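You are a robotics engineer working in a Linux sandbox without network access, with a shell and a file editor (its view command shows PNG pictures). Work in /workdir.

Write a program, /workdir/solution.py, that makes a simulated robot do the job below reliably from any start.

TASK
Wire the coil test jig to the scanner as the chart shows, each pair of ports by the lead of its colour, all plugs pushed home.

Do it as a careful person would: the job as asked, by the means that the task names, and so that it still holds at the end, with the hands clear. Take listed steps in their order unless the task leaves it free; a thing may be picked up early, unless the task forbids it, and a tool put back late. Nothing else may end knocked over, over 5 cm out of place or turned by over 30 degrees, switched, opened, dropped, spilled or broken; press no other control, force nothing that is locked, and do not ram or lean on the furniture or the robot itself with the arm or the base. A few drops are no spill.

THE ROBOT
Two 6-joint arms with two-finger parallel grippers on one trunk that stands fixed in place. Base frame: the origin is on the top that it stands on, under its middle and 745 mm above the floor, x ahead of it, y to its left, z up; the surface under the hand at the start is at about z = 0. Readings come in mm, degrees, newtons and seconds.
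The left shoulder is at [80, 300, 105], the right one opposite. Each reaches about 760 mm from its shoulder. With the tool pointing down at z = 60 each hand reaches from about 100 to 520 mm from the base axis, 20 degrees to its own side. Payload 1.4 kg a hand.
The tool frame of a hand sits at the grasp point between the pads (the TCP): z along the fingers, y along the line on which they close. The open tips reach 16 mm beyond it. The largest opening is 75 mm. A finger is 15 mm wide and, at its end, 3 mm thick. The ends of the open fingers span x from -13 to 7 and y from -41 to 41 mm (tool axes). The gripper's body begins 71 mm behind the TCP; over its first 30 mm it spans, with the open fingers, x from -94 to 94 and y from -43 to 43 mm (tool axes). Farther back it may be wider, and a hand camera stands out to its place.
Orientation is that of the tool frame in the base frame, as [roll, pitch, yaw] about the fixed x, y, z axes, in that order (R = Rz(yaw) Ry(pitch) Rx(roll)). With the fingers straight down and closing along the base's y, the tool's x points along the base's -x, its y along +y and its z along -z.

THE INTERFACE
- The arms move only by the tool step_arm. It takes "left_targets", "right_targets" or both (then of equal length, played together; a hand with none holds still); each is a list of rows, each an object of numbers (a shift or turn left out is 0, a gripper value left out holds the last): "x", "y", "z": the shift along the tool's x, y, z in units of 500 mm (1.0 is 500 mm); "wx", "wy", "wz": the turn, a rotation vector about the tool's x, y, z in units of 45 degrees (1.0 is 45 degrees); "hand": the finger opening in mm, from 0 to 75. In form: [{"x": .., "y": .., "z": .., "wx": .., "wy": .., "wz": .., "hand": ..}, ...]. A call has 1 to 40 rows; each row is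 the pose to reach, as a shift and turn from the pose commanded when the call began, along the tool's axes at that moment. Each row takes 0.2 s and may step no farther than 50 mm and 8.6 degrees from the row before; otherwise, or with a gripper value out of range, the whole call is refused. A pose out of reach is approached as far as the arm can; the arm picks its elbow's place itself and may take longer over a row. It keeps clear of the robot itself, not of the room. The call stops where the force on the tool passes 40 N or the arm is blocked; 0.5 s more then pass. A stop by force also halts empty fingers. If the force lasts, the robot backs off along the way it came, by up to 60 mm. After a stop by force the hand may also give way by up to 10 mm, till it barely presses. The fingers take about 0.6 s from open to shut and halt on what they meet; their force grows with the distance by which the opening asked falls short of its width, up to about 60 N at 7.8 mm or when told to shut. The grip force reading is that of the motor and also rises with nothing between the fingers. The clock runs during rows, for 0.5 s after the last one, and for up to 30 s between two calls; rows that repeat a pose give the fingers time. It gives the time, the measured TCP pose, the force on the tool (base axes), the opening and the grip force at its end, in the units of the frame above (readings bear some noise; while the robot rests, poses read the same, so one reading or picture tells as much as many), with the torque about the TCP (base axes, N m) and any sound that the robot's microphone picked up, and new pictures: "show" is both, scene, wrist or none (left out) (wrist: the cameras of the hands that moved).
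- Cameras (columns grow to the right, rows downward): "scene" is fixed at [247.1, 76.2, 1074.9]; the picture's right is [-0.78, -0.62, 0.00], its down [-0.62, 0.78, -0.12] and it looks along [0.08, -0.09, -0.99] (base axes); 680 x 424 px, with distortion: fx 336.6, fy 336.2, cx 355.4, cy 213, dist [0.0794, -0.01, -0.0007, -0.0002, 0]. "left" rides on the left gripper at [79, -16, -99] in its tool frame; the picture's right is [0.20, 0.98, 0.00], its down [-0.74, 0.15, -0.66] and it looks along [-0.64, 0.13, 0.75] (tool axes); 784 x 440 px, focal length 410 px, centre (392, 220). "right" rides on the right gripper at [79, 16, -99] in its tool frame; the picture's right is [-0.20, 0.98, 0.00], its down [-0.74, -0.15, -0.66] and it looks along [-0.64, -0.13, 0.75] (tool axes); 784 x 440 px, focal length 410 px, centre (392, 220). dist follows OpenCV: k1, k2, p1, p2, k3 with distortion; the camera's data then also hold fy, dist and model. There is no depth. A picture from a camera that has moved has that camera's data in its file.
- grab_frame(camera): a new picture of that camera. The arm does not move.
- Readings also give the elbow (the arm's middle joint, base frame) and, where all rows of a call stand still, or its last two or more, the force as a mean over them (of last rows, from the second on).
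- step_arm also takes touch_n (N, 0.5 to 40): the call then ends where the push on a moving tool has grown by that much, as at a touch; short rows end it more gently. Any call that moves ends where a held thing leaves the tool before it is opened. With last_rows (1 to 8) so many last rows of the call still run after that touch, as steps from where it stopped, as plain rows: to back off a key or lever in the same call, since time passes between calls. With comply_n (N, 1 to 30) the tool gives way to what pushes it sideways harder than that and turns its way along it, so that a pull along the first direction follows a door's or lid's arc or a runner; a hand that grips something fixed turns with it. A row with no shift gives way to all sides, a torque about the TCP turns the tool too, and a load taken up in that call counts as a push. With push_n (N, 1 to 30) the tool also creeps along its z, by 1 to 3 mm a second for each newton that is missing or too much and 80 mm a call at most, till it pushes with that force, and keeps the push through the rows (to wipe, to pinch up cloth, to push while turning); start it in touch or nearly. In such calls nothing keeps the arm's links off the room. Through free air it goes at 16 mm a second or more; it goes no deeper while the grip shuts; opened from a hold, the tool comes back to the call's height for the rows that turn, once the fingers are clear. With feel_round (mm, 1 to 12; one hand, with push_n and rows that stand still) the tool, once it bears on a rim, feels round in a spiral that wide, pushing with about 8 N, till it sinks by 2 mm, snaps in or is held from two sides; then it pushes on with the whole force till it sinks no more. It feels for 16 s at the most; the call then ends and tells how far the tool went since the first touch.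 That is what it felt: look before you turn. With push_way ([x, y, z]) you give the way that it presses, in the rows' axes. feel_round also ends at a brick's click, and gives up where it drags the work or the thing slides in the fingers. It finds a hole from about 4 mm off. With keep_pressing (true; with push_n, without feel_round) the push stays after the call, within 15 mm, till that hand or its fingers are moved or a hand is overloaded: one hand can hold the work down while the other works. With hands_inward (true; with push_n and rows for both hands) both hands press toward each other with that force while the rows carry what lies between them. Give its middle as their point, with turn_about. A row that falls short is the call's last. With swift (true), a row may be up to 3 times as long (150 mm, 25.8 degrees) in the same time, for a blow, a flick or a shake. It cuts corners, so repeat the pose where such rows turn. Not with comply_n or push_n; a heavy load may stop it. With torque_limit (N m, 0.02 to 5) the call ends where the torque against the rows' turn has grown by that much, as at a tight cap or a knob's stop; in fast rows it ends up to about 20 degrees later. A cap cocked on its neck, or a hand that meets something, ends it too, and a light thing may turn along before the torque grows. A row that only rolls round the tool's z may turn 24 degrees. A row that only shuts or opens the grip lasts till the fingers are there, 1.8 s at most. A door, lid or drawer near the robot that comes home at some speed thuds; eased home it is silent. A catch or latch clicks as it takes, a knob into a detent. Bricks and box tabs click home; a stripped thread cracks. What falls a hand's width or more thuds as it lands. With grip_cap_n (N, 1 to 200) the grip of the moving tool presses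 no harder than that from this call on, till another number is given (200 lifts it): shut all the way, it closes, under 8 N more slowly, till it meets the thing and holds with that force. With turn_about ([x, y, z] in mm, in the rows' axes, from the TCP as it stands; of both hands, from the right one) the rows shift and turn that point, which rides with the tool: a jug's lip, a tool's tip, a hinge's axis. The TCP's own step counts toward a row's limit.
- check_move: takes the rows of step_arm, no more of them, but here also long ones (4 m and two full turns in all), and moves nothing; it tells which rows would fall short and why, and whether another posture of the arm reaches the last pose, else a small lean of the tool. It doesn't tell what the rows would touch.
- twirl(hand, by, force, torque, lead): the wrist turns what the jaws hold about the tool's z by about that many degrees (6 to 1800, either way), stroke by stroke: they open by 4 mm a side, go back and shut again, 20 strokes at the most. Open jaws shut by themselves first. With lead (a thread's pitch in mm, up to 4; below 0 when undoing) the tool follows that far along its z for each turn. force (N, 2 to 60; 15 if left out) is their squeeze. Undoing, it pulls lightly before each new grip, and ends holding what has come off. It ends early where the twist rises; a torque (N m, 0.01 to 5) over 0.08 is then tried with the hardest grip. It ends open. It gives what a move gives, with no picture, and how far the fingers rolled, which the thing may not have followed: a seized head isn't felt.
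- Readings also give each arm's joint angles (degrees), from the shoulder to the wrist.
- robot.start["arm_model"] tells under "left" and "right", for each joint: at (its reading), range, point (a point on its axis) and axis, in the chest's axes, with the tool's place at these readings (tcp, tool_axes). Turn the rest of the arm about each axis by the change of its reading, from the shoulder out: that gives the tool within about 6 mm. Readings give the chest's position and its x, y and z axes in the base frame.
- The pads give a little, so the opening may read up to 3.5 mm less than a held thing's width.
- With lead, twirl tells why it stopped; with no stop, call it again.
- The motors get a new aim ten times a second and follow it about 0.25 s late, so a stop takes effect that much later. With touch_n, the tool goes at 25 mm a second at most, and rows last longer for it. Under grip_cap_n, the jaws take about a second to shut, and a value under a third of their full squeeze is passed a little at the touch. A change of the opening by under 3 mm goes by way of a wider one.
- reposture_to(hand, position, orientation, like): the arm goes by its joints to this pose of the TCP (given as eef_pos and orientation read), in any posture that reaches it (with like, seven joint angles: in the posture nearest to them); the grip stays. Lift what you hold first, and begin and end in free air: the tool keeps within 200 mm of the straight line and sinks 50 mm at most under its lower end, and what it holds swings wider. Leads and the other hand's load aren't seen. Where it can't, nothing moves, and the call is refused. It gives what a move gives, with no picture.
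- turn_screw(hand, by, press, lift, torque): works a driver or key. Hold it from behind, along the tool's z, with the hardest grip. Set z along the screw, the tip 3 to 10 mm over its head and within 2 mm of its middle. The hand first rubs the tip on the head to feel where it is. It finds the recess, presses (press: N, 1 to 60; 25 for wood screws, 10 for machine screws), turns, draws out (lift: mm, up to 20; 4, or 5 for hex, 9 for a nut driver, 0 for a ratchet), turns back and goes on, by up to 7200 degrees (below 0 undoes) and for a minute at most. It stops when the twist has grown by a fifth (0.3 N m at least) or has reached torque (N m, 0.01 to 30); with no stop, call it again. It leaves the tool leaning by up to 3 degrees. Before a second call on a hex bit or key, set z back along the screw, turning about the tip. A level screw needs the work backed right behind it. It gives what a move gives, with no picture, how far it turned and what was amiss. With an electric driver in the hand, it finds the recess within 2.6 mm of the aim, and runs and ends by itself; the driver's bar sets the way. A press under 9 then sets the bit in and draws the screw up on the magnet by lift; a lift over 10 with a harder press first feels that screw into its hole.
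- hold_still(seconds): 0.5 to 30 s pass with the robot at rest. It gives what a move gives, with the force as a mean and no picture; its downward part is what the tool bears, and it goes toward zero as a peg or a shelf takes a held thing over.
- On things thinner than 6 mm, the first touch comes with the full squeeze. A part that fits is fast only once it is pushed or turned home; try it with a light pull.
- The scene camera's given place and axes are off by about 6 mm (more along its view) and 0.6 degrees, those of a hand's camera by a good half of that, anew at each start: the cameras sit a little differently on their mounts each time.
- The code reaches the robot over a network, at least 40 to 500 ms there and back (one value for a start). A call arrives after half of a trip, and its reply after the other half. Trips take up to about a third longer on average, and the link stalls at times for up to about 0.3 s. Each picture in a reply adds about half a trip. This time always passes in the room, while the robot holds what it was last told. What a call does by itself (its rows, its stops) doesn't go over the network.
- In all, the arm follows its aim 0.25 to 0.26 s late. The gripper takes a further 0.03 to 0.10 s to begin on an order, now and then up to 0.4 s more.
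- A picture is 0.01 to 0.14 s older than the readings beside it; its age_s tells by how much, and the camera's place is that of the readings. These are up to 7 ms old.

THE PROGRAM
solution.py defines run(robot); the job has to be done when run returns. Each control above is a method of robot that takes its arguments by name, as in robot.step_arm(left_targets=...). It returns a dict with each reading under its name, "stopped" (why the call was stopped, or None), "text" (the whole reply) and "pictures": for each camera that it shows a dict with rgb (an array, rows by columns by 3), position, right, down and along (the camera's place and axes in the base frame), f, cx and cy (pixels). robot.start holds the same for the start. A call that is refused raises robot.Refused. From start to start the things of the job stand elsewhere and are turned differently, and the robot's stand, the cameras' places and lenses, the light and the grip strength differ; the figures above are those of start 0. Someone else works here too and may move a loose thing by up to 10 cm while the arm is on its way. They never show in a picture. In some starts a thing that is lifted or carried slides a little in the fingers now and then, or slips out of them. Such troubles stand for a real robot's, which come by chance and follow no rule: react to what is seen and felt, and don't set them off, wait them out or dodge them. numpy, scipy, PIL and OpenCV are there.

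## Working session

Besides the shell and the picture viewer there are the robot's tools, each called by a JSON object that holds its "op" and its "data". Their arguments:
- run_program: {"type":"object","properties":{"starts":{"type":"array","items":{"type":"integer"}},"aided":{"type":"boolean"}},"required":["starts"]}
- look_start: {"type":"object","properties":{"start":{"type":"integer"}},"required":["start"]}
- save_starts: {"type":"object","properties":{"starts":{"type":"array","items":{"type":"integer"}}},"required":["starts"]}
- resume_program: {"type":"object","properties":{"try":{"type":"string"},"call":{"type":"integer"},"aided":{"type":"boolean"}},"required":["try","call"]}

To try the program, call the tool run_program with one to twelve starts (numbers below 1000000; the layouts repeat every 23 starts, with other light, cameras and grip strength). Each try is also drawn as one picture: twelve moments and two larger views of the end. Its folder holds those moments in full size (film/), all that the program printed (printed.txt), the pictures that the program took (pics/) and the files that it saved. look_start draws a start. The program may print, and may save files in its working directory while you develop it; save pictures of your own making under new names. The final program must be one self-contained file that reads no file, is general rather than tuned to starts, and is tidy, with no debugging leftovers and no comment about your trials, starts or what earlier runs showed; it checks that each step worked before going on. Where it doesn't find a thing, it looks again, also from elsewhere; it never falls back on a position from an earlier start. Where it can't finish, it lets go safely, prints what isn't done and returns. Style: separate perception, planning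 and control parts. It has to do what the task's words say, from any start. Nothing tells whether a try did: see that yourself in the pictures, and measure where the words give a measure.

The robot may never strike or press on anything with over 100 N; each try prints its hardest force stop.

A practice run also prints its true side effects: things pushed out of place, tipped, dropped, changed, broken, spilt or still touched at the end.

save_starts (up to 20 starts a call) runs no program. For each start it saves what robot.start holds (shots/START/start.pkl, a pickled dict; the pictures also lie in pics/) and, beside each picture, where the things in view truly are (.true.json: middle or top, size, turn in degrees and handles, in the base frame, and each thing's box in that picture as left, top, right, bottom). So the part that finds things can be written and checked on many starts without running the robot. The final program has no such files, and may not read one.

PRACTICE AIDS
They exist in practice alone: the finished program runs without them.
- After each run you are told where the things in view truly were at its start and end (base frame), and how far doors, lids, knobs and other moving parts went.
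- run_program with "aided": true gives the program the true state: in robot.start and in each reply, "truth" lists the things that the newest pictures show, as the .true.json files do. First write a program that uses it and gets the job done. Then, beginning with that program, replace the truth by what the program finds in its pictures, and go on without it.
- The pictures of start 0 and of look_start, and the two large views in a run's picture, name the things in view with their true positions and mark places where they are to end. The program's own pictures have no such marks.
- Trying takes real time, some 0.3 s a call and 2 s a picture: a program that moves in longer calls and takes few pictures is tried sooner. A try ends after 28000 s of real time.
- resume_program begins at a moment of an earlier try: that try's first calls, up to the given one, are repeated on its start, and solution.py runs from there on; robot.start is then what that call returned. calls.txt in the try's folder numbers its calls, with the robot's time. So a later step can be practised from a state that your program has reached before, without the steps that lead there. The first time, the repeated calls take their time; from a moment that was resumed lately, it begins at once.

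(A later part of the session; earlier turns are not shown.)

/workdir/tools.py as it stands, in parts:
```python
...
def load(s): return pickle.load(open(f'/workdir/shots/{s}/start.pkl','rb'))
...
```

```bash
cd /workdir; cat p/g_*.py p/i_*.py
```

```text
from f_plan import *


# ---------------------------------------------------------------------------------------------
# Control: the arms
# ---------------------------------------------------------------------------------------------

def read_pose(reply, hand):
    return Pose(reply[hand + "_eef_pos"], Rotation.from_euler("xyz", reply[hand + "_orientation"], degrees=True).as_matrix())


def resampled(way, count):
    """A way through postures, the first left out, in some number of steps that get shorter toward its ends."""
    phases = 2 * np.pi * np.arange(1, count + 1) / count
    stops = (len(way) - 1) * (phases - np.sin(phases)) / (2 * np.pi)
    return list(np.transpose([np.interp(stops, range(len(way)), angles) for angles in np.transpose(way)]))


class Arm:
    """One arm. Its joints are soft and stick, so each is aimed beyond its goal by a lead that is learnt as it moves."""

    STIFFNESS = np.radians([80, 80, 80, 10, 10, 10]) * 1000
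    """N mm for each degree by which a joint is held off its aim."""
    SCATTER = np.array([0.12, 0.28, 0.33, 0.25, 0.2, 0.2])
    """Degrees by which a joint that slips and sticks misses its goal."""

    def __init__(self, robot, hand):
        self.robot, self.hand = robot, hand
        start, picture = robot.start, robot.start["pictures"][hand]
        camera = Pose(picture["position"], Rotation.from_matrix(np.transpose([picture["right"], picture["down"], picture["along"]])).as_matrix())
        self.model = ArmModel(Chain(start["arm_model"][hand], np.array(start["chest position"])), read_pose(start, hand).inv() @ camera)
        self.leads = np.array([[-1], [1]]) * [0.38, 1.05, 1.05, 1.0, 0.78, 0.62]
        self.going, self.heard = np.zeros(6), ""
        self.note(start)
        self.command = self.reading

    def note(self, reply):
        self.reading = read_pose(reply, self.hand)
        rough = np.array(reply[self.hand + "_joint angles"])[self.model.chain.used]
        exact = self.model.chain.inverse(self.reading, rough)
        self.q = rough if exact is None else exact
        self.opening = reply[self.hand + "_grip_width"]
        self.force = np.array(reply[self.hand + "_contact_force"])
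        self.heard += str(reply.get("heard") or "")
        self.clock = reply["clock"] #dev
        self.picture = (reply.get("pictures") or {}).get(self.hand)

    @property
    def tool(self):
        return self.model.tool(self.q)

    def view(self):
        """The picture that came with the last move, or else a new one."""
        picture, self.picture = self.picture or self.robot.grab_frame(camera=self.hand)["pictures"][self.hand], None
        return View(picture, self.model, self.q, self.opening)

    def wait(self, seconds):
        self.note(self.robot.hold_still(seconds=float(seconds)))

    def take_up(self):
        """Makes the place where the arm has come to a stop the one from which it is commanded."""
        self.command = self.reading
        angles = Rotation.from_matrix(self.reading.R).as_euler("xyz", degrees=True)
        with contextlib.suppress(self.robot.Refused):
            self.note(self.robot.reposture_to(hand=self.hand, position=self.reading.p.tolist(), orientation=angles.tolist()))

    def lead(self, motion):
        """By how much the aims have to lie beyond the joints' goals for a motion; joints that stay are held midway."""
        return self.leads.mean(axis=0) + np.clip(motion / 0.06, -1, 1) * (self.leads[1] - self.leads[0]) / 2

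    def aims_for(self, way):
        aims = [goal + self.lead(goal - before) for before, goal in zip([self.q] + way, way)]
        return aims + [aims[-1], aims[-1], way[-1] + self.lead(np.zeros(6))]

    def learn(self, before, goal):
        """Corrects the leads from where the joints came to rest after a free move from before to goal."""
        motion = goal - before
        for joint in np.nonzero(np.abs(motion) > 0.3)[0]:
            self.leads[int(motion[joint] > 0), joint] += 0.25 * np.clip(goal[joint] - self.q[joint], -0.6, 0.6)

    def poses_for(self, aims):
        """The commanded poses, one for each row, that go through some aims."""
        poses = [self.command]
        for aim in aims:
            poses += poses[-1].steps_to(self.model.chain.forward(aim), 48, 8.5)
        return poses[1:]

    def rows_for(self, poses, opening):
        rows = []
        for pose in poses:
            step = self.command.inv() @ pose
            rows.append(dict(zip(("x", "y", "z", "wx", "wy", "wz"), np.r_[step.p / 500, turn_vector(step.R) / 45].tolist())))
            if opening is not None:
                rows[-1]["hand"] = float(opening)
        self.command = poses[-1]
        return rows

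    def send(self, aims, opening=None, look=False):
        play({self: aims}, opening, look)

    def follow(self, way, opening=None, look=False, free=True):
        """Moves along a list of postures; free tells that it ends in free air."""
        before = ([self.q] + way)[-2]
        self.send(self.aims_for(way), opening, look)
        self.going = np.where(np.abs(way[-1] - before) > 0.06, np.sign(way[-1] - before), self.going)
        if free:
            self.learn(before, way[-1])

    def creep(self, way, look=False):
        """Follows a way slowly, since it may end against something."""
        fine = []
        for before, after in zip([self.q] + way, way):
            length = np.linalg.norm(self.model.tool(after).p - self.model.tool(before).p)
            fine += list(np.linspace(before, after, int(length / 3.5) + 2)[1:])
        with contextlib.suppress(Bumped):
            self.follow(fine, look=look, free=False)

    def travel(self, way, opening=None, look=False, leg=np.inf):
        """Follows a way through free air in legs of some length; goes back by a leg if something holds the hand back."""
        places = np.array([self.model.tool(q).p for q in way])
        gone = np.cumsum(np.linalg.norm(np.diff([self.tool.p, *places], axis=0), axis=1))
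        count = max(int(np.ceil(gone[-1] / leg)), 1)
        ends = sorted({*np.searchsorted(gone, gone[-1] * np.arange(1, count) / count) + 1, len(way)})
        for first, last in zip([0] + ends, ends):
            start = self.q
            if last < len(way):
                self.send(self.aims_for(way[first:last])[:-3], opening)
            else:
                self.follow(way[first:], opening, look)
            lag = np.linalg.norm(self.tool.p - places[last - 1])
            if lag > 9: print("   lag", round(lag), self.force, last < len(way), leg, flush=True) #dev
            if lag > 26 or lag > 10 and np.linalg.norm(self.force) > 9.5 and np.isfinite(leg):
                self.follow([start], free=False)
                raise Trouble("something holds the hand back")

    def relax(self):
        """Takes back any push."""
        self.send([self.q + self.lead(np.zeros(6))])

    def grip(self, opening, bias=0.0):
        """Opens or shuts the fingers, with the joints held midway but for a bias."""
        self.send([self.q + self.lead(np.zeros(6)) + bias] * 4, opening)

    def correction(self, point, goal, weights=np.eye(3), turn_weight=0.5):
        """The posture that best brings a point of the tool to where it is at a goal pose. A joint that moves
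        stops only roughly where it should, so only those move whose help is worth that."""
        weigh = np.eye(6) * turn_weight
        weigh[:3, :3] = weights
        J = weigh @ self.model.chain.jacobian(self.q * self.model.gains + self.model.offsets, point) * self.model.gains
        miss = weigh @ np.r_[goal(point) - self.tool(point), turn_vector(goal.R @ self.tool.R.T)]
        options = []
        for moving in itertools.product((0, 1), repeat=6):
            motion = np.linalg.solve((J * moving).T @ (J * moving) + 0.05 * np.eye(6), (J * moving).T @ miss)
            scatter = (self.SCATTER * np.where(motion * self.going < 0, 1.4, 1) + np.maximum(1.5 * self.SCATTER - np.abs(motion), 0)) * moving
            options.append((np.sum((J @ motion - miss) ** 2) + np.sum((J * scatter) ** 2), motion))
        return self.q + min(options, key=lambda option: option[0])[1]

    def give(self, point, force):
        """By how much the joints yield when a point of the tool pushes with a force."""
        return np.degrees(self.model.chain.jacobian(self.q, point)[:3].T @ force) / self.STIFFNESS


def play(aims, opening=None, look=False):
    """Sends one or both arms through their lists of aims, so that they arrive together."""
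    poses = {arm: arm.poses_for(way) for arm, way in aims.items()}
    count = max(map(len, poses.values()))
    poses = {arm: [arm.command] * (count - len(way)) + way for arm, way in poses.items()}
    robot = next(iter(aims)).robot
    for first in range(0, count, 40):
        rows = {arm.hand + "_targets": arm.rows_for(way[first:first + 40], opening) for arm, way in poses.items()}
        try:
            reply = robot.step_arm(**rows, show="wrist" if look and first + 40 >= count else "none")
        except robot.Refused as refusal:
            reply = {**robot.hold_still(seconds=0.5), "stopped": refusal}
        short = "out of reach" in reply["text"]
        if short or reply["stopped"]: print("   !!", reply["stopped"], [(k, v) for k, v in reply.items() if "reach" in k]) #dev
        for arm in aims:
            arm.note(reply)
        astray = max(np.linalg.norm(arm.reading.p - arm.command.p) for arm in aims)
        for arm in aims if short or reply["stopped"] else ():
            arm.take_up()
        if reply["stopped"]:
            raise (Bumped if "force" in str(reply["stopped"]) else Trouble)(f"a move was stopped: {reply['stopped']}")
        if short and astray > 12:
            raise FellShort("a move fell short")
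from h_skills import *


# ---------------------------------------------------------------------------------------------
# The job
# ---------------------------------------------------------------------------------------------

Look = collections.namedtuple("Look", "x y z heading tilt roll opening", defaults=(0, 0))
"""A pose of the left hand; the right hand takes its mirror image."""

REST = Look(280, 300, 155, -90, 5, opening=75)
CALIBRATION_LOOKS = [REST, Look(230, 200, 150, -60, 0, opening=75), Look(250, 200, 150, 0, 0), Look(290, 160, 190, 0, 35),
                     Look(280, 170, 170, -12, 24), Look(300, 300, 190, -35, 35), Look(320, 140, 160, 20, 35), Look(320, 190, 170, 0, 35, -25)]
PANEL_LOOK = CALIBRATION_LOOKS[3]
MORE_PANEL_LOOKS = [Look(290, 160, 190, -15, 35), Look(260, 150, 170, 10, 24), Look(270, 220, 180, -28, 28), Look(270, 260, 180, 10, 28),
                    Look(240, 140, 170, -20, 22)]
CHART_LOOKS = [Look(330, 170, 280, -15, 60), Look(320, 170, 255, 0, 52), Look(290, 160, 200, -20, 36), Look(330, 170, 240, 18, 48),
               Look(300, 200, 230, -38, 45)]
SURVEY_LOOKS = [Look(280, 235, 158, -90, 0), REST]
OUTER_LOOKS = [Look(260, 310, 155, 70, -5, opening=75), Look(260, 310, 155, 70, -5)]
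TABLE_LOOKS = [Look(310, 380, 150, -65, 0), OUTER_LOOKS[0], Look(330, 160, 140, -90, 0, opening=75), Look(200, 160, 140, -90, 0, opening=75),
               Look(250, 200, 150, 0, 0), Look(200, 130, 150, -20, 0, opening=75), Look(300, 300, 150, 20, 0, opening=75)]


class Job:
    def __init__(self, robot):
        self.scene = Scene()
        self.arms = [Arm(robot, hand) for hand in HANDS]
        left, right = [Hand(arm, self.scene) for arm in self.arms]
        left.partner, right.partner = right, left
        self.hands = {"left": left, "right": right}
        self.planners = {name: hand.planner for name, hand in self.hands.items()}
        self.strategy = Strategy(self.planners, self.scene)

    def say(self, *a): max(self.hands.values(), key=lambda w: w.arm.clock).say(*a) #dev

    def aims_for(self, look, planner):
        arm, side = planner.arm, SIDE[planner.arm.hand]
        goal = planner.lowered(Pose((look.x, side * look.y, look.z), tool_axes(side * look.heading, look.tilt, side * look.roll)))
        if np.linalg.norm(arm.tool.p - goal.p) > 12 or np.linalg.norm(turn_vector(goal.R.T @ arm.tool.R)) > 6:
            with contextlib.suppress(Trouble):
                return arm.aims_for(planner.route(goal))
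            self.say("!! no way to look", arm.hand, look) #dev
        return [arm.q + arm.lead(np.zeros(6))] * 3

    def look(self, look):
        """Brings both hands to a look and gives their views."""
        for _ in range(3):
            with contextlib.suppress(FellShort):
                play({planner.arm: self.aims_for(look, planner) for planner in self.planners.values()}, look.opening, look=True)
                break
        return [arm.view() for arm in self.arms]

    def looks(self, looks):
        return [view for look in looks for view in self.look(look)]

    def find_boxes(self):
        """Finds both boxes and calibrates the arms on them; gives the views that were taken."""
        views = self.looks(CALIBRATION_LOOKS)
        for look in MORE_PANEL_LOOKS + [None]:
            discover_panels(self.scene.panels, views[4:])
            if len(self.scene.panels) == 2 and calibrate(self.scene.panels, views):
                self.say("panels", [(n, p.pose.p.round(0), round(p.pose.heading, 1)) for n, p in self.scene.panels.items()], len(views)) #dev
                return views
            views += self.look(look) if look else []
        raise Trouble("the jig and the scanner were not both found")

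    def read_chart(self, views):
        chart = Chart(self.scene.panels)
        for look in CHART_LOOKS + [None]:
            for view in views:
                chart.read(view)
            if chart.wiring():
                self.say("chart", all((w["jig"], w["scanner"]) == FIXED[c] for c, w in chart.wiring().items())) #dev
                return chart.wiring()
            views = self.look(look) if look else []
        raise Trouble("the chart could not be read")

    def prepare(self):
        for arm in self.arms:
            arm.take_up()
        self.scene.wiring = self.read_chart(self.find_boxes()[6:])
        self.scene.survey(self.looks(OUTER_LOOKS))

    def next_plug(self):
        """Looks over the table, from further places while plugs are missing, for a plug that something can be done with."""
        self.scene.survey(self.looks(SURVEY_LOOKS))
        for count, look in enumerate(TABLE_LOOKS + [None]):
            self.say("loose", ' '.join(c[:3] + ''.join('(%d,%d,%d;%.2f)' % (*p.p[:2], p.heading, s) for p, s in f) for c, f in self.scene.loose.items() if f), "missing", self.scene.missing()) #dev
            if not look or not any(count < 1 or len(self.scene.open_ends(colour)) == 1 for colour in self.scene.missing()):
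                for colour, plug in self.strategy.ranked_plugs():
                    step = self.strategy.plan(colour, plug)
                    if step:
                        self.say("rank", *self.strategy.rank) #dev
                        return plug, step
                    self.say("no plan", colour, plug.p) #dev
            if look:
                self.scene.survey(self.look(look), afresh=False)
        return None

    def deal_with(self, plug, step):
        """Has a hand look closely at a plug and plans anew, then plugs it in or brings it to a better place."""
        colour = step.colour
        try:
            for looked in (False, True):
                hand = self.hands[step.hand]
                for seen in self.strategy.by_effort(colour, hand.inspect(colour, plug), plug):
                    better = self.strategy.plan(colour, seen)
                    if better:
                        plug, step = seen, better
                        break
                if step.hand == hand.arm.hand or looked:
                    break
                hand.make_way(plug)
            self.say("step", step.hand, colour, plug.p, plug.heading, step.box, step.stage and (step.stage.p[:2], round(step.stage.heading)), None if step.touchdown is None else ("PARK", step.touchdown[:2]), None if step.pull is None else ("PULL", step.taken.p[:2].round(), step.pull[:2].round()), "crowd", crowding(self.scene, colour, plug), step.grip.p, step.opening) #dev
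            self.carry_out(step)
        except NotThere:
            self.say("TROUBLE not there", colour, plug.p) #dev
            self.scene.phantoms.append((colour, plug.p))
        except Trouble as trouble:
            self.say("TROUBLE", trouble) #dev
            self.strategy.failed.append((step, plug.p))
            self.strategy.uncaught += [colour] * isinstance(trouble, NotCaught)
            self.recover()

    def recover(self):
        """Empties the hands after a step that failed, and finds the boxes again, which may have been shifted."""
        for hand in self.hands.values():
            hand.put_back()
        for arm, view in zip(self.arms, self.look(PANEL_LOOK)):
            self.scene.panels[self.scene.box_beside(arm.hand)].locate(view, widely=True)

    def carry_out(self, step):
        hand = self.hands[step.hand]
        self.strategy.steps.append(step)
        if step.pull is not None:
            return hand.pull(step)
        hand.pick(step)
        if step.touchdown is not None:
            return hand.lay_out(step)
        if step.stage:
            return hand.lay(step.stage @ hand.held.inv())
        if not self.strategy.two_handed(step.colour):
            return self.plug_in(hand, step.box)
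        Catch(hand.partner, hand.hang(step)).run()
        self.spread_lead(hand, step.box)
        for each in (hand, hand.partner):
            self.plug_in(each, self.scene.box_beside(each.arm.hand))

    def spread_lead(self, first, box):
        """Brings a lead that both hands hold down before the boxes, one plug above its port of a box, and finds the boxes again."""
        side, first.origin = SIDE[first.arm.hand], None
        first.go(first.planner.aloft(260, 230 * side, 330))
        across = max(side * self.scene.home(first.colour, box).p[1], -50)
        for x, tilt in ((305, 35), (255, 22)):
            go_together({hand: hand.planner.lowered(Pose((x, side * (across - aside), 180), tool_axes(0, tilt)))
                         for hand, aside in ((first, 0), (first.partner, 300))})
            if all([self.finds_box(hand) for hand in self.hands.values()]):
                break

    def finds_box(self, hand):
        """Checks what a hand holds; tells whether its camera shows the box on its side."""
        view = hand.arm.view()
        hand.check_hold()
        hand.check_alone(view)
        panel = self.scene.panels[self.scene.box_beside(hand.arm.hand)]; before = panel.pose #dev
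        found = self.scene.panels[self.scene.box_beside(hand.arm.hand)].locate(view, widely=True)
        hand.say("spread", found, before.inv()(panel.pose.p)) #dev
        return found

    def plug_in(self, hand, box):
        Insertion(hand, box).run()
        self.say("SEATED", hand.colour, box) #dev

    def wire(self):
        for _ in range(70):
            if len(self.scene.seated) == 2 * len(self.scene.wiring):
                break
            if max(a.clock for a in self.arms) > LIMIT: break #dev
            try:
                found = self.next_plug()
                if found:
                    self.deal_with(*found)
                elif self.scene.phantoms:
                    self.scene.phantoms.clear()
                else:
                    break
            except Trouble as trouble:
                self.say("TROUBLE outer", trouble) #dev
                self.recover()

    def review(self, box):
        """The leads whose plugs are seen home in a box."""
        panel, found = self.scene.panels[box], set()
        hand = next(hand for name, hand in self.hands.items() if self.scene.box_beside(name) == box)
        for back, aside, height, tilt in ((120, 51, 95, 5), (120, -51, 95, 5), (130, 0, 110, 10), (120, 85, 95, 5), (120, -85, 95, 5)):
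            if all(colour in found for colour, end in self.scene.seated if end == box):
                break
            with contextlib.suppress(Trouble):
                hand.go(hand.planner.lowered(panel.pose @ Pose((-back, aside, height), tool_axes(0, tilt))), 0, look=True)
                view = hand.arm.view()
                if panel.locate(view, widely=True):
                    found |= self.scene.seen_home(view, box)
                self.say("review", box, found) #dev
        return found


def run(robot):
    import sys; sys.path.insert(0, '/workdir/src'); from rec import Rec; robot = Rec(robot); out, sys.stdout = sys.stdout, open('dev.txt', 'w', buffering=1) #dev
    job, seen = Job(robot), {}
    try:
        job.prepare()
        job.wire()
        seen = {box: job.review(box) for box in BOX_HEIGHT}
        job.look(REST)
    except Trouble as trouble:
        print("Stopped:", trouble)
    sys.stdout = out; print('troubles', len(job.strategy.failed)) #dev
    print("seated", len(job.scene.seated), "seen", sum(map(len, seen.values())), "at", max(a.clock for a in job.arms))
LIMIT = 400 #dev
```

```bash
cd /workdir; sed -n 1,260p p/h_*.py
```

```text
from g_control import *


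# ---------------------------------------------------------------------------------------------
# Control: what one arm does with a plug
# ---------------------------------------------------------------------------------------------

CARRYING_LEG = 75.0
BARREL_WIDTHS, CABLE_WIDTHS = (9.5, 12.5), (0.3, 5.8)
PIN_LENGTH = PIN_END - BARREL_HALF
PIN_TIP = np.array([PIN_END, 0.0, 0.0])


class Hand:
    """One arm with its camera. held is the pose, in the tool frame, of the plug that it holds, and gripped
    what that was at first. origin is where the tool took the plug, as long as no other hand has the lead."""

    def __init__(self, arm, scene):
        self.arm, self.scene, self.planner = arm, scene, Planner(arm, scene)
        self.partner = self.held = self.gripped = self.colour = self.origin = self.width = None
        self.suspected = set()
        self.away = Pose((262, 392 * SIDE[arm.hand], 155), tool_axes(-68 * SIDE[arm.hand], 5))

    def say(self, *a): print(f"{self.arm.clock:7.1f} #{self.arm.robot.n - 1} {self.arm.hand[0]}", *[np.round(x, 1) if isinstance(x, (np.ndarray, float)) else x for x in a], flush=True) #dev

    def make_way(self, goal):
        """Gets out of the way if the other hand is to come near."""
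        if self.held is None and np.linalg.norm(self.arm.tool.p - goal.p) < 340 and np.linalg.norm(self.arm.tool.p - self.away.p) > 40:
            self.arm.travel(self.planner.route(self.planner.lowered(self.away)))

    def go(self, goal, opening=None, look=False):
        """Goes to a pose by a clear way; a trailing lead is drawn in short legs, so that a snag is felt in time."""
        leg = CARRYING_LEG if self.held and self.origin else np.inf
        self.partner.make_way(goal)
        try:
            self.arm.travel(self.planner.route(goal, self.held), opening, look, leg)
        except FellShort:
            self.partner.make_way(self.partner.arm.tool)
            self.arm.travel(self.planner.route(goal, self.held), opening, look, leg)

    def slide(self, goal, look=False, free=True, leg=np.inf):
        way = self.planner.line(self.arm.q, goal)
        if way is None:
            raise Trouble("a straight move is out of reach")
        self.arm.travel(way, look=look, leg=leg) if free else self.arm.creep(way, look)

    def servo(self, point, goal, free=True, look=True, **weights):
        """A short move that brings a point of the tool to where it is at a goal pose."""
        if np.linalg.norm(goal(point) - self.arm.tool(point)) > 22:
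            self.slide(goal, look, free)
        else:
            (self.arm.follow if free else self.arm.creep)([self.arm.correction(point, goal, **weights)], look=look)

    def rise(self, by, look=False):
        """Lifts the hand by a shift, or by as much of it as the arm can."""
        ways = (self.planner.line(self.arm.q, self.arm.tool.shifted(share * np.asarray(by))) for share in (1, 0.6, 0.3))
        self.arm.follow(next(filter(None, ways), [self.arm.q]), look=look)

    def inspect(self, colour, plug):
        """The exact poses of a loose plug and of any other of its colour, with their scores, from a look steeply down on it."""
        pose = self.planner.look_pose(plug.p, plug.heading)
        if pose is None:
            return [(plug, CLEAR_SIGHT)]
        self.go(pose, 40, look=True)
        view = self.arm.view()
        found = self.scene.plugs_in(view, colour, self.scene.enter(view))
        self.say("inspect", [(p.p.round(0).tolist(), round(p.heading), round(float(s), 2)) for p, s in found]) #dev
        if not found:
            raise NotThere("the plug is not where it was seen")
        return found

    def come_round(self, step):
        """Lowers the open fingers round a plug under the camera's watch; gives its pose as last seen."""
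        plug, grip, leeway = step.taken, step.grip, np.array([3.5 if step.box else 6, step.opening / 2 - 7.5])
        self.go((plug @ grip).shifted(UP * 25), step.opening, look=True)
        reach, down, heights = 8, False, [np.inf]
        for tries in range(9):
            view = self.arm.view()
            seen, share = track_plug(view, colour_masks(view)[self.colour], plug, reach)
            moved = plug.inv()(seen.p) #dev
            if share > (0.7 if reach == 4 and np.linalg.norm(seen.p - plug.p) > 7 else 0.3):
                plug, reach = Pose.level(*seen.p, seen.heading), 4
            elif reach > 4:
                raise Trouble("the plug is not under the fingers")
            along, across, height = plug.inv()(self.arm.tool(TOE)) - grip(TOE)
            self.say("track", moved, "share", round(share, 2), "miss", np.array([along, across, height])) #dev
            in_line = np.all(np.abs([along, across]) < leeway + np.array([0.4, 0.15]) * max(tries - 3, 0))
            landed = down and heights[-1] - height < 1
            if in_line and height < (8.5 if landed else 3.2 if tries < 3 else 5.5):
                return plug
            heights.append(height)
            down = height < 15 and (in_line or height > 6) and abs(across) < leeway[1] + 0.5
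            self.servo(TOE, (plug @ grip).shifted(UP * (0.5 if down else 11)), free=not down)
        raise Trouble("the fingers do not get round the plug")

    def close_on(self, least, most):
        """Shuts the fingers, with their tips bearing lightly on the table, on a thing of a width between two bounds."""
        lower = self.arm.correction(TOE, self.arm.tool.shifted(-UP * 6)) - self.arm.q
        self.arm.grip(0, bias=0.25 * lower + 0.6 * (self.arm.lead(lower) - self.arm.lead(0 * lower)))
        self.say("gripped", self.arm.opening) #dev
        self.width = self.arm.opening
        if not least < self.width < most:
            self.let_go()
            raise Trouble("the fingers did not close on the one thing alone")

    def check_alone(self, view):
        """Makes sure that no other cable is caught in the fingers. One that only seems to be is doubted just once."""
        if fingers_fouled(view, colour_masks(view), self.colour) and self.colour not in self.suspected:
            self.suspected.add(self.colour)
            raise Trouble("another cable is caught in the fingers")

    def note_grip(self, seen, grip, creep):
        """Notes how a plug sits that was seen at a pose in the tool frame: the fingers centre it, and it creeps back a little."""
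        pitch = turn_vector(grip.R @ seen.R)[1]
        self.held = self.gripped = Pose(seen.p * [1, 0, 1], grip.R.T @ turn([0, pitch, 0])) @ Pose((-creep, 0, 0))

    def pick(self, step):
        """Takes a plug by its barrel and lifts it, out from under any cable that lies over its pin."""
        self.colour = step.colour
        plug = self.come_round(step)
        seen = self.arm.tool.inv() @ plug
        self.close_on(*BARREL_WIDTHS)
        self.note_grip(seen, step.grip, 1.5)
        self.origin = self.arm.tool
        back = self.arm.tool.shifted(plug.R @ [-30, 0, 8])
        if self.scene.cables.cover(plug(PIN_ROOM)[None], but=self.colour)[0] > 0.08 and self.planner.fits(back, 4.0):
            self.say("draw back") #dev
            self.slide(back)
        self.rise(UP * 35, look=True)
        view = self.arm.view()
        self.check_hold(view)
        self.check_alone(view)

    def hoist(self, step, place):
        """Lifts a lead by the plug in the fingers until it hangs free, and takes it above a place."""
        up, across = self.planner.hoist(step.taken([-110, 0, 0]), place, self.held)
        self.partner.make_way(self.arm.tool)
        self.partner.make_way(Pose([*place[:2], 150]))
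        self.arm.travel(up, leg=2 * CARRYING_LEG)
        self.check_hold()
        self.say("hoisted", self.arm.tool.p, self.arm.force) #dev
        self.arm.travel(resampled([self.arm.q] + across, 21))
        self.check_hold()

    def hang(self, step):
        """Hangs a lead up for the other hand; gives where its lower plug should be."""
        side = SIDE[self.arm.hand]
        self.hoist(step, HANG_PLACE * [1, side])
        place = self.arm.tool(self.held([CONE_END, 0, 0])) - UP * (CABLE_LENGTH - CONE_END)
        return Pose(place, turn(UP * HANG_FACING * side) @ turn([0, 90, 0]))

    def lay_out(self, step):
        """Lifts a lead and lays it out from a step's touchdown to its stage."""
        self.hoist(step, step.touchdown)
        self.partner.make_way(step.stage)
        self.arm.travel(resampled(self.planner.lowering(step.touchdown, step.stage), 26))
        self.check_hold()
        self.lay(step.stage @ self.held.inv())

    def pull(self, step):
        """Takes a piece of cable and draws it along, low over the table."""
        self.colour = step.colour
        self.go((step.taken @ step.grip).shifted(UP * 25), step.opening, look=True)
        view = self.arm.view()
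        in_sight = sample(view.unhidden(self.scene.boxes()), view.pixels(step.taken(CABLE_LINE))).mean() > 0.4
        piece = track_cable(view, colour_masks(view)[self.colour], step.taken) if in_sight else step.taken
        if piece is None:
            raise Trouble("the cable is not under the fingers")
        self.say("cable off by", step.taken.inv()(piece.p)[1]) #dev
        tool = piece @ step.grip
        self.servo(TOE, tool.shifted(UP * 10), look=False)
        self.slide(tool.shifted(-UP * 4), free=False)
        self.close_on(*CABLE_WIDTHS)
        try:
            self.rise(UP * PULL_HEIGHT, look=True)
            self.check_alone(self.arm.view())
            self.slide(tool.shifted(step.pull + UP * PULL_HEIGHT), leg=50)
        finally:
            self.say("pulled, opening", self.arm.opening) #dev
            self.let_go(step.opening)

    def check_hold(self, view=None):
        """Makes sure that the plug is still held; notes how it sits if a view shows that well, as it does not for the black one."""
        if self.arm.opening < 0.6 * self.width:
            self.held = None
            raise Trouble("the plug slipped out of the fingers")
        if view and self.colour in HUES:
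            mask = colour_masks(view)[self.colour]
            held, share = max((held_plug(view, mask, guess) for guess in (self.held, self.gripped)), key=lambda fit: fit[1])
            self.say("  held", (self.held.inv() @ held)(PIN_TIP) - PIN_TIP, turn_vector(self.held.R.T @ held.R), "share", round(share, 2), "w", self.arm.opening) #dev
            if share > 0.33:
                self.held = held

    def let_go(self, opening=GRIP_OPENING):
        self.held = None
        self.arm.grip(opening)
        self.rise(UP * 30)

    def lay(self, tool, run=110):
        """Lays the held plug on the table, with the tool at a pose. It is drawn there lengthwise,
        by up to a run, so that its cable does not swing it round."""
        starts = [tool @ self.held @ Pose((-run * share, 0, 20)) @ self.held.inv() for share in (1, 0.75, 0.5, 0.25, 0)]
        self.go(next((pose for pose in starts if self.planner.fits(pose, 10.0)), starts[-1]))
        self.check_hold()
        if run:
            self.slide(tool.shifted(UP * 15))
        self.slide(tool.shifted(UP * 1.5), free=False)
        self.let_go(30)

    def resting_places(self):
        """Poses of the tool at which the held plug may be laid down: where it came from, and clear places near by."""
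        plug = self.arm.tool @ self.held
        poses, costs = stages(self.scene, self.colour, plug)
        order = np.argsort(costs + [max(np.linalg.norm(pose.p[:2] - plug.p[:2]) - 90, 0) / 15 for pose in poses])
        clear = (poses[k] @ USUAL_GRIP for k in order[:300] if self.planner.fits(poses[k] @ USUAL_GRIP, 12.0))
        return [self.origin] * bool(self.origin) + list(itertools.islice(clear, 2))

    def put_back(self):
        """Lays down what the hand holds, or failing that lets go of it as low over the table as it can; ends clear of the table."""
        for place in self.resting_places() if self.held else ():
            if self.held:
                with contextlib.suppress(Trouble):
                    self.arm.wait(0.5)
                    self.check_hold()
                    self.lay(place, 0)
        if self.held:
            lows = (self.arm.tool.shifted(UP * (height - self.arm.tool(TOE)[2])) for height in (8, 25, 45))
            with contextlib.suppress(Trouble):
                self.slide(next((low for low in lows if self.planner.clearance(low, self.held) > 4), self.arm.tool), free=False)
        if self.held or self.arm.tool(TOE)[2] < TRAVEL_HEIGHT - 12:
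            with contextlib.suppress(Trouble):
                self.let_go()


def go_together(goals):
    """Brings both hands to their poses at the same pace, as they must go when a lead hangs between them."""
    ways = {hand.arm: [hand.arm.q] + hand.planner.route(goal, hand.held) for hand, goal in goals.items()}
    count = int(1.5 * max(map(len, ways.values())))
    play({arm: arm.aims_for(resampled(way, count)) for arm, way in ways.items()}, look=True)


class Catch:
    """Takes with one hand the plug that hangs from the other one, about at a guessed pose."""

    OPENING, GRIP = 36.0, Pose.placing(TOE, (-8.5, 0, -7), USUAL_GRIP.R)

    def __init__(self, hand, guess):
        self.hand, self.arm, self.guess = hand, hand.arm, guess
        hand.colour, hand.origin = hand.partner.colour, None

    def look(self):
        view = self.arm.view()
        return view, colour_masks(view)[self.hand.colour]

    def grip_on(self, plug, offset):
        """The tool's pose for a plug. It may lean to the side, which the fingers take out as they close."""
        return Pose(plug.p, self.guess.R) @ Pose(offset) @ self.GRIP

    def await_rest(self):
        """Watches the plug from the side until it has stopped swinging; gives its pose and the line of sight to it."""
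```

```bash
cd /workdir; sed -n 260,500p p/h_*.py
```

```text
        """Watches the plug from the side until it has stopped swinging; gives its pose and the line of sight to it."""
        side = SIDE[self.arm.hand]
        self.hand.go(Pose(self.guess.p * [1, 1, 0] + [0, 110 * side, 200], tool_axes(-75 * side, 43)), 0)
        shifts, swing = patch_of(range(-100, 61, 3), range(-60, 61, 2)) @ self.guess.R.T, 0.0
        for _ in range(6):
            plugs = []
            for pause in (1.0 + min(swing / 3, 8), 0.5, 1.0):
                self.arm.wait(pause)
                view, mask = self.look()
                plug, score = search_plug(view, mask, self.guess, shifts, [4, 4, 10, 0.01, 1, 8])
                self.hand.say("hanging", self.guess.inv()(plug.p), turn_vector(self.guess.R.T @ plug.R), "score", round(float(score), 2)) #dev
                plugs += [plug] * (score > 0.45).item()
            if not plugs:
                raise Trouble("no plug is seen to hang from the lead")
            ray = unit(plugs[-1].p - view.camera.p)
            swing = max(np.linalg.norm(np.cross(a.p - b.p, ray)) for a in plugs for b in plugs) if len(plugs) == 3 else 20.0
            if swing < 3:
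                break
        return plugs[-1], ray

    def come_round(self, plug, ray):
        """Finds the plug from above, on the line of sight from the side, and brings the open fingers round it; gives its pose."""
        self.hand.go(self.hand.planner.lowered(self.grip_on(plug, (-25, 0, 50))), self.OPENING, look=True)
        shifts = np.array([ray * depth + plug.R[:, 1] * across for depth in range(-40, 41, 2) for across in range(-20, 21, 2)])
        before = plug #dev
        plug, score = search_plug(*self.look(), plug, shifts, [1, 4, 4, 0.01, 0.5, 2])
        self.hand.say("from above", before.inv()(plug.p), turn_vector(self.guess.R.T @ plug.R), "score", round(float(score), 2)) #dev
        for tries, gap in enumerate((24, 9, 0, 0, 0, 0, 0, 0) if score > 0.4 else ()):
            self.hand.servo(TOE, self.grip_on(plug, (0, 0, gap)))
            seen, fits = fit_plug(*self.look(), plug, [0.3, 4, 4, 0.01, 0.2, 0.2], (4, 2.5, 1.5, 1))
            self.hand.say("catch", plug.inv()(seen.p), "share", round(fits.mean(), 2), "miss", seen.inv()(self.arm.tool(TOE)) - self.GRIP(TOE)) #dev
            if fits.mean() > 0.3:
                plug = seen
                if np.all(np.abs(plug.inv()(self.arm.tool(TOE)) - self.GRIP(TOE)) < np.array([2.5, 6, 2]) + 0.3 * max(tries - 3, 0)):
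                    return plug
        raise Trouble("the fingers do not get round the hanging plug")

    def attempt(self):
        plug = self.come_round(*self.await_rest())
        seen = self.arm.tool.inv() @ plug
        self.arm.grip(0)
        self.hand.say("gripped", self.arm.opening) #dev
        self.hand.width = self.arm.opening
        if not BARREL_WIDTHS[0] < self.hand.width < BARREL_WIDTHS[1]:
            self.arm.grip(self.OPENING)
            raise Trouble("the fingers did not close on the hanging plug")
        self.hand.note_grip(seen, self.GRIP, 1.0)

    def run(self):
        """Ends with the plug held, or else raises Trouble with the hand out of the way."""
        for _ in range(3):
            try:
                return self.attempt()
            except Trouble as trouble:
                self.hand.say("TROUBLE catch:", trouble) #dev
                self.hand.rise(self.guess.R[:, 2] * 50)
                self.hand.partner.arm.wait(0.5)
                self.hand.partner.check_hold()
        self.hand.make_way(self.arm.tool)
        raise NotCaught("the hanging plug could not be caught")


class Aim:
    """Where a port's hole may truly be, seen from where the pictures put it, given the tries that missed it."""

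    OFFSETS = np.array(list(itertools.product(np.arange(-6, 6.1, 0.5), repeat=2)))
    CATCH = 1.7

    def __init__(self):
        self.odds = (1 + np.sum((self.OFFSETS / [1.3, 2.0]) ** 2, axis=1) / 4) ** -3

    def catches(self, offsets):
        return 1 / (1 + (np.linalg.norm(np.atleast_2d(offsets)[:, None] - self.OFFSETS, axis=2) / self.CATCH) ** 6)

    def best(self):
        return self.OFFSETS[np.argmax(self.catches(self.OFFSETS) @ self.odds)]

    def missed(self, offsets):
        self.odds *= 1 - 0.9 * self.catches(offsets).max(axis=0)


class Insertion:
    """Plugs the plug that a hand holds into its port of a box."""

    NOSE_DOWN = 1.5
    """A held plug's outline makes it seem to point lower than it does, by about this angle."""

    def __init__(self, hand, box):
        self.hand, self.arm, self.box, self.panel = hand, hand.arm, box, hand.scene.panels[box]
        self.aim, self.drift, self.face_depth = Aim(), np.zeros(2), 1.0

    @property
    def port(self):
        return self.hand.scene.home(self.hand.colour, self.box) @ Pose((BARREL_HALF, 0, 0))

    def tip(self):
        """The pin's tip: its depth in the port and its offset from the port's middle."""
        return self.port.inv()(self.arm.tool(self.hand.held(PIN_TIP)))

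    def pose(self, depth, offset=(0, 0), R=None):
        return Pose.placing(self.hand.held(PIN_TIP), self.port([depth, *offset]), self.in_line() if R is None else R)

    def in_line(self):
        """The tool's axes that put the pin as well in line with the port as the box leaves room for."""
        lean = turn_vector(self.hand.held.R.T @ PORT_GRIP.R.T) + [0, self.NOSE_DOWN, 0]
        for most in np.arange(12, -7, -1.5):
            R = self.port.R @ turn(np.clip(lean, [-4, -7, -4], [4, most, 4])) @ PORT_GRIP.R
            if self.hand.planner.clearance(self.pose(PIN_LENGTH, R=R)) > 2:
                break
        if abs(lean[1] - np.clip(lean[1], -7, most)) > 4:
            raise Trouble("the plug sits askew in the fingers")
        return R

    def face_port(self):
        """Carries the plug to where the camera shows the panel, and finds that again."""
        poses = [self.pose(-gap, (0, rise)) for gap, rise in ((95, 28), (70, 28), (45, 20), (70, 50), (32, 12))]
        for pose in [pose for pose in poses if self.hand.planner.reach(pose) is not None and self.hand.planner.clearance(pose) > 8]:
            self.hand.go(pose, look=True)
            view = self.arm.view()
            self.hand.check_hold(view)
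            before = self.panel.pose #dev
            if self.panel.locate(view, widely=True):
                self.hand.say("panel", before.inv()(self.panel.pose.p), turn_vector(before.R.T @ self.panel.pose.R)) #dev
                return
        raise Trouble(f"the {self.box} is not in sight")

    def line_up(self, gaps, offset):
        """Brings the pin's tip close before its port, by gaps that get smaller."""
        for gap in gaps:
            self.hand.servo(self.hand.held(PIN_TIP), self.pose(-gap, offset + [0, 3 * (gap > 20)]),
                            weights=np.diag([0.5, 1, 1]) @ self.port.R.T, turn_weight=1.5 if gap > 10 else 0.7)
            view = self.arm.view()
            self.hand.check_hold(view if gap > 10 else None)
            found = self.panel.locate(view, widely=gap > 10)
            if not found and gap > 20:
                raise Trouble(f"the {self.box} is not in sight")
            tip = self.tip()
            self.hand.say("line", gap, "tip", tip, "lean", turn_vector(self.arm.tool.R @ self.in_line().T), "found" if found else "NOT FOUND") #dev
            if tip[0] > -8 and np.linalg.norm(tip[1:] - offset) < 1.8:
                break

    def press(self, depth, offset, force, R, leans=()):
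        """Aims the pin at a depth and presses with a further force, by way of some leans; gives where the tip gets to."""
        def posture(at, lean=(0, 0)):
            q = self.hand.planner.reach(self.pose(at, offset, turn(self.port.R @ [0, *lean]) @ R), self.arm.q, margin=0.0)
            if q is None:
                raise Trouble("the port is out of reach")
            return q

        beyond = self.arm.lead(posture(depth + 2) - posture(depth)) + self.arm.give(self.hand.held(PIN_TIP), force * self.port.R[:, 0])
        self.arm.send([posture(depth, lean) + beyond for lean in [*leans, (0, 0)]])
        self.hand.say("  push", depth, force, len(leans), self.tip(), "F", self.arm.force, "lean", turn_vector(self.arm.tool.R @ self.in_line().T), self.arm.opening, self.arm.heard) #dev
        self.hand.check_hold()
        return self.tip()

    def enters(self, offset):
        """Feels whether the pin goes into the hole, steering it toward an offset on the way."""
        R, path = self.arm.tool.R, []
        for depth, force in ((-1.5, 0), (1, 0), (3.5, 0), (6.5, 1.5), (9.5, 3), (12, 4)):
            for _ in range(3 if depth < 2 else 1):
                path.append(self.press(depth, offset + self.drift, force, R))
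                miss = path[-1][1:] - offset
                self.drift = np.clip(self.drift - 0.6 * miss * (np.abs(miss) > 1) * (depth < 5), -6, 6)
                if np.linalg.norm(miss) < 2.2:
                    break
            if path[-1][0] > self.face_depth + 6.5:
                return True
            if depth - path[-1][0] > 7:
                break
        self.face_depth = max(min(self.face_depth, path[-1][0] - 1.5), -4)
        self.aim.missed([tip[1:] for tip in path if tip[0] > path[-1][0] - 1.5])
        return False

    def snaps_home(self):
        """Pushes a pin that has entered on, rocking it where it sticks, until it is heard to snap in."""
        start = tip = self.tip()
        R, force, stalls = self.in_line(), 4.0, 0
        self.arm.heard = ""
        while stalls < 6 and tip[0] < start[0] + 17:
            leans = [(1.5 + stalls / 2) * np.array([np.cos(a), np.sin(a)]) for a in np.radians(range(0, 361, 60))] if stalls > 1 else []
            before, tip = tip, self.press(tip[0] + 3, start[1:], force, R, leans)
            if "snap" in self.arm.heard:
                return True
            stalls += tip[0] - before[0] < 1.3
            force = min(force + (2.5 if force < 7 or tip[0] - before[0] < 1.3 else 0), 13)
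        self.aim.missed([start[1:]])
        return False

    def draw_out(self, gap):
        """Takes the pin straight back to a gap before the panel."""
        self.arm.relax()
        depth = self.tip()[0]
        if depth > -gap + 5:
            self.hand.slide(self.arm.tool.shifted(self.port.R[:, 0] * (-gap - depth)), free=False)

    def goes_home(self):
        gaps, pushes = (32, 15, 5, 5), 0
        for _ in range(12):
            offset = self.aim.best()
            self.line_up(gaps, offset)
            entered = self.enters(offset)
            if entered and self.snaps_home():
                return True
            self.hand.say("MISSED", offset, entered) #dev
            pushes += entered
            if pushes > 2:
                break
            if entered:
                self.draw_out(14)
            gaps = (13, 5, 5)
        return False

    def run(self):
        """Ends with the plug home and let go, or else raises Trouble with the plug clear of the port."""
        self.face_port()
        self.arm.heard = ""
        try:
            home = self.goes_home()
        except Trouble as trouble:
            self.hand.say("in port:", trouble) #dev
            home = "snap" in self.arm.heard and self.tip()[0] > PIN_LENGTH - 8
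        if not home:
            self.draw_out(25) if self.hand.held is not None else self.hand.let_go()
            raise Trouble("the plug does not go home")
        self.hand.scene.seated.add((self.hand.colour, self.box))
        self.hand.held = None
        self.arm.relax()
        self.arm.grip(20)
        self.hand.rise(self.port.R @ [-10, 0, 28])
```

```bash
cd /workdir; ls; ls shots | head -30; python - <<'E'
import json,glob
for s in (0,1,2,5,12):
    fs=glob.glob(f'shots/{s}/pics/*scene*.true.json')
    if not fs: print('none',s); continue
    d=json.load(open(fs[0]))
    items=d if isinstance(d,list) else d.get('things',d)
    for t in items:
        n=t.get('name') if isinstance(t,dict) else t
        if 'plug' in str(n) or 'port' in str(n): continue
        print(s, str(t)[:230])
E
```

```text
an.py
base0.py
build.py
cal.pkl
cams4.pkl
catchstat.py
dev.py
e1.py
e2.py
e3.py
ed.py
ev.sh
evo.py
evo2.py
g0.py
g1.py
g2.py
g3.py
g4.py
held.pkl
k0.py
k1.py
k2.py
k3.py
lay.py
lay2.py
lint.py
o1.txt
o2.txt
offpark.py
offplan.py
old_j_exp.py
p
p_018
p_019
p_020
p_021
p_023
p_025
pics
pv.py
replay.py
runs
shots
sight.pkl
solution.py
src
start0
t1.py
t10.py
t11.py
t12.py
t13.py
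t14.py
t15.py
t16.py
t17.py
t18.py
t19.py
t2.py
t3.py
t30.py
t31.py
t4.py
t5.py
t6.py
t7.py
t8.py
t9.py
tools.py
tr.py
tx.py
u1.py
u2.py
u3.py
u4.py
u5.py
u6.py
u7.py
v
w1.py
w10.py
w11.py
w12.py
w13.py
w14.py
w15.py
w16.py
w17.py
w18.py
w19.py
w2.py
w20.py
w21.py
w3.py
w4.py
w5.py
w6.py
w7.py
w8.py
w9.py
x1.py
x10.py
x11.py
x2.py
x3.py
x4.py
x5.py
x6.py
x7.py
x8.py
x9.py
0
1
10
11
12
13
14
15
16
17
18
19
2
20
21
22
3
4
5
6
7
8
9
0 {'name': 'coil scanner', 'centre': [497.0, -210.0, 58.0], 'size': [260.0, 105.0, 115.0], 'yaw': -90.0, 'tilt': 0, 'foot_top_z': [0.0, 115.0], 'box': [307, 77, 386, 174]}
0 {'name': 'red lead', 'centre': [299.0, -227.0, 2.0], 'corners': [[306.0, -108.0, 6.0], [271.0, -326.0, 2.0], [295.0, -331.0, 2.0], [331.0, -116.0, 6.0]], 'top_z': 6.0, 'box': [372, 143, 427, 194]}
0 {'name': 'yellow lead', 'centre': [354.0, -313.0, 4.0], 'corners': [[358.0, -197.0, 6.0], [332.0, -417.0, 2.0], [352.0, -419.0, 2.0], [378.0, -199.0, 6.0]], 'top_z': 8.0, 'box': [377, 113, 429, 163]}
0 {'name': 'blue lead', 'centre': [217.0, 216.0, 2.0], 'corners': [[231.0, 318.0, 2.0], [181.0, 105.0, 6.0], [207.0, 99.0, 6.0], [253.0, 312.0, 2.0]], 'top_z': 6.0, 'box': [304, 265, 364, 318]}
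0 {'name': 'green lead', 'centre': [397.0, 124.0, 2.0], 'corners': [[391.0, 231.0, 2.0], [376.0, 8.0, 6.0], [404.0, 6.0, 6.0], [414.0, 233.0, 2.0]], 'top_z': 6.0, 'box': [280, 204, 336, 262]}
0 {'name': 'orange lead', 'centre': [247.0, 220.0, 4.0], 'corners': [[262.0, 327.0, 3.0], [242.0, 324.0, 5.0], [229.0, 106.0, 6.0], [272.0, 100.0, 6.0]], 'top_z': 6.0, 'box': [298, 252, 352, 317]}
1 {'name': 'coil scanner', 'centre': [497.0, -210.0, 58.0], 'size': [260.0, 105.0, 115.0], 'yaw': -90.0, 'tilt': 0, 'foot_top_z': [0.0, 115.0], 'box': [327, 132, 427, 201]}
1 {'name': 'red lead', 'centre': [303.0, -221.0, 4.0], 'corners': [[290.0, -109.0, 6.0], [262.0, -110.0, 6.0], [312.0, -317.0, 7.0], [350.0, -304.0, 3.0]], 'top_z': 8.0, 'box': [363, 211, 433, 258]}
1 {'name': 'yellow lead', 'centre': [368.0, -338.0, 3.0], 'corners': [[388.0, -237.0, 6.0], [322.0, -427.0, 2.0], [344.0, -440.0, 2.0], [414.0, -228.0, 6.0]], 'top_z': 6.0, 'box': [392, 192, 449, 219]}
1 {'name': 'blue lead', 'centre': [114.0, 68.0, 2.0], 'corners': [[80.0, 165.0, 2.0], [59.0, 156.0, 2.0], [153.0, -42.0, 6.0], [178.0, -30.0, 6.0]], 'top_z': 6.0, 'box': [275, 296, 350, 365]}
1 {'name': 'green lead', 'centre': [396.0, 114.0, 2.0], 'corners': [[386.0, 220.0, 2.0], [372.0, 3.0, 6.0], [399.0, -6.0, 6.0], [413.0, 221.0, 2.0]], 'top_z': 6.0, 'box': [232, 220, 315, 247]}
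1 {'name': 'orange lead', 'centre': [281.0, 166.0, 3.0], 'corners': [[288.0, 273.0, 2.0], [250.0, 52.0, 6.0], [278.0, 49.0, 6.0], [308.0, 269.0, 2.0]], 'top_z': 6.0, 'box': [219, 267, 306, 289]}
2 {'name': 'coil scanner', 'centre': [497.0, -210.0, 58.0], 'size': [260.0, 105.0, 115.0], 'yaw': -90.0, 'tilt': 0, 'foot_top_z': [0.0, 115.0], 'box': [339, 109, 440, 180]}
2 {'name': 'red lead', 'centre': [300.0, -239.0, 2.0], 'corners': [[286.0, -122.0, 6.0], [259.0, -128.0, 6.0], [313.0, -342.0, 2.0], [338.0, -335.0, 2.0]], 'top_z': 6.0, 'box': [380, 189, 451, 235]}
2 {'name': 'yellow lead', 'centre': [378.0, -219.0, 2.0], 'corners': [[365.0, -102.0, 6.0], [338.0, -109.0, 6.0], [390.0, -325.0, 2.0], [410.0, -322.0, 2.0]], 'top_z': 6.0, 'box': [365, 168, 436, 211]}
2 {'name': 'blue lead', 'centre': [181.0, 128.0, 4.0], 'corners': [[200.0, 230.0, 5.0], [137.0, 21.0, 6.0], [163.0, 12.0, 6.0], [221.0, 222.0, 7.0]], 'top_z': 7.0, 'box': [260, 280, 345, 299]}
2 {'name': 'green lead', 'centre': [391.0, 191.0, 4.0], 'corners': [[401.0, 297.0, 2.0], [378.0, 298.0, 2.0], [381.0, 76.0, 6.0], [407.0, 74.0, 6.0]], 'top_z': 8.0, 'box': [221, 206, 302, 239]}
2 {'name': 'orange lead', 'centre': [230.0, 127.0, 2.0], 'corners': [[225.0, 234.0, 2.0], [207.0, 234.0, 2.0], [227.0, 6.0, 6.0], [256.0, 15.0, 6.0]], 'top_z': 6.0, 'box': [258, 250, 341, 292]}
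5 {'name': 'coil scanner', 'centre': [497.0, -110.0, 58.0], 'size': [260.0, 105.0, 115.0], 'yaw': -90.0, 'tilt': 0, 'foot_top_z': [0.0, 115.0], 'box': [284, 102, 371, 189]}
5 {'name': 'red lead', 'centre': [340.0, -104.0, 2.0], 'corners': [[340.0, 16.0, 6.0], [318.0, -1.0, 6.0], [322.0, -204.0, 2.0], [349.0, -205.0, 2.0]], 'top_z': 6.0, 'box': [333, 167, 389, 213]}
5 {'name': 'yellow lead', 'centre': [370.0, -212.0, 2.0], 'corners': [[363.0, -95.0, 6.0], [352.0, -317.0, 2.0], [373.0, -319.0, 2.0], [391.0, -96.0, 6.0]], 'top_z': 6.0, 'box': [350, 142, 407, 185]}
5 {'name': 'blue lead', 'centre': [202.0, 164.0, 4.0], 'corners': [[195.0, 266.0, 5.0], [178.0, 57.0, 6.0], [203.0, 44.0, 6.0], [214.0, 267.0, 5.0]], 'top_z': 6.0, 'box': [295, 250, 358, 304]}
5 {'name': 'green lead', 'centre': [428.0, 341.0, 2.0], 'corners': [[435.0, 448.0, 2.0], [392.0, 229.0, 6.0], [420.0, 224.0, 6.0], [458.0, 447.0, 2.0]], 'top_z': 6.0, 'box': [192, 237, 268, 285]}
5 {'name': 'orange lead', 'centre': [219.0, 256.0, 2.0], 'corners': [[215.0, 362.0, 2.0], [195.0, 360.0, 2.0], [224.0, 138.0, 6.0], [252.0, 143.0, 6.0]], 'top_z': 6.0, 'box': [287, 260, 328, 312]}
12 {'name': 'coil scanner', 'centre': [497.0, -10.0, 58.0], 'size': [260.0, 105.0, 115.0], 'yaw': -90.0, 'tilt': 0, 'foot_top_z': [0.0, 115.0], 'box': [397, 163, 502, 309]}
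12 {'name': 'red lead', 'centre': [318.0, -20.0, 6.0], 'corners': [[337.0, 93.0, 6.0], [269.0, -102.0, 3.0], [306.0, -116.0, 10.0], [364.0, 88.0, 6.0]], 'top_z': 14.0, 'box': [340, 223, 375, 319]}
12 {'name': 'yellow lead', 'centre': [270.0, -180.0, 4.0], 'corners': [[328.0, -78.0, 6.0], [196.0, -257.0, 2.0], [212.0, -270.0, 2.0], [350.0, -94.0, 6.0]], 'top_z': 6.0, 'box': [344, 296, 386, 365]}
12 {'name': 'blue lead', 'centre': [168.0, 299.0, 2.0], 'corners': [[136.0, 396.0, 2.0], [116.0, 391.0, 2.0], [205.0, 187.0, 6.0], [230.0, 199.0, 6.0]], 'top_z': 6.0, 'box': [231, 140, 294, 202]}
12 {'name': 'green lead', 'centre': [378.0, 383.0, 2.0], 'corners': [[388.0, 493.0, 2.0], [365.0, 490.0, 2.0], [364.0, 266.0, 6.0], [392.0, 266.0, 6.0]], 'top_z': 6.0, 'box': [321, 92, 356, 159]}
12 {'name': 'orange lead', 'centre': [267.0, 397.0, 2.0], 'corners': [[261.0, 504.0, 2.0], [250.0, 281.0, 6.0], [278.0, 280.0, 6.0], [281.0, 503.0, 2.0]], 'top_z': 6.0, 'box': [279, 97, 308, 164]}
```

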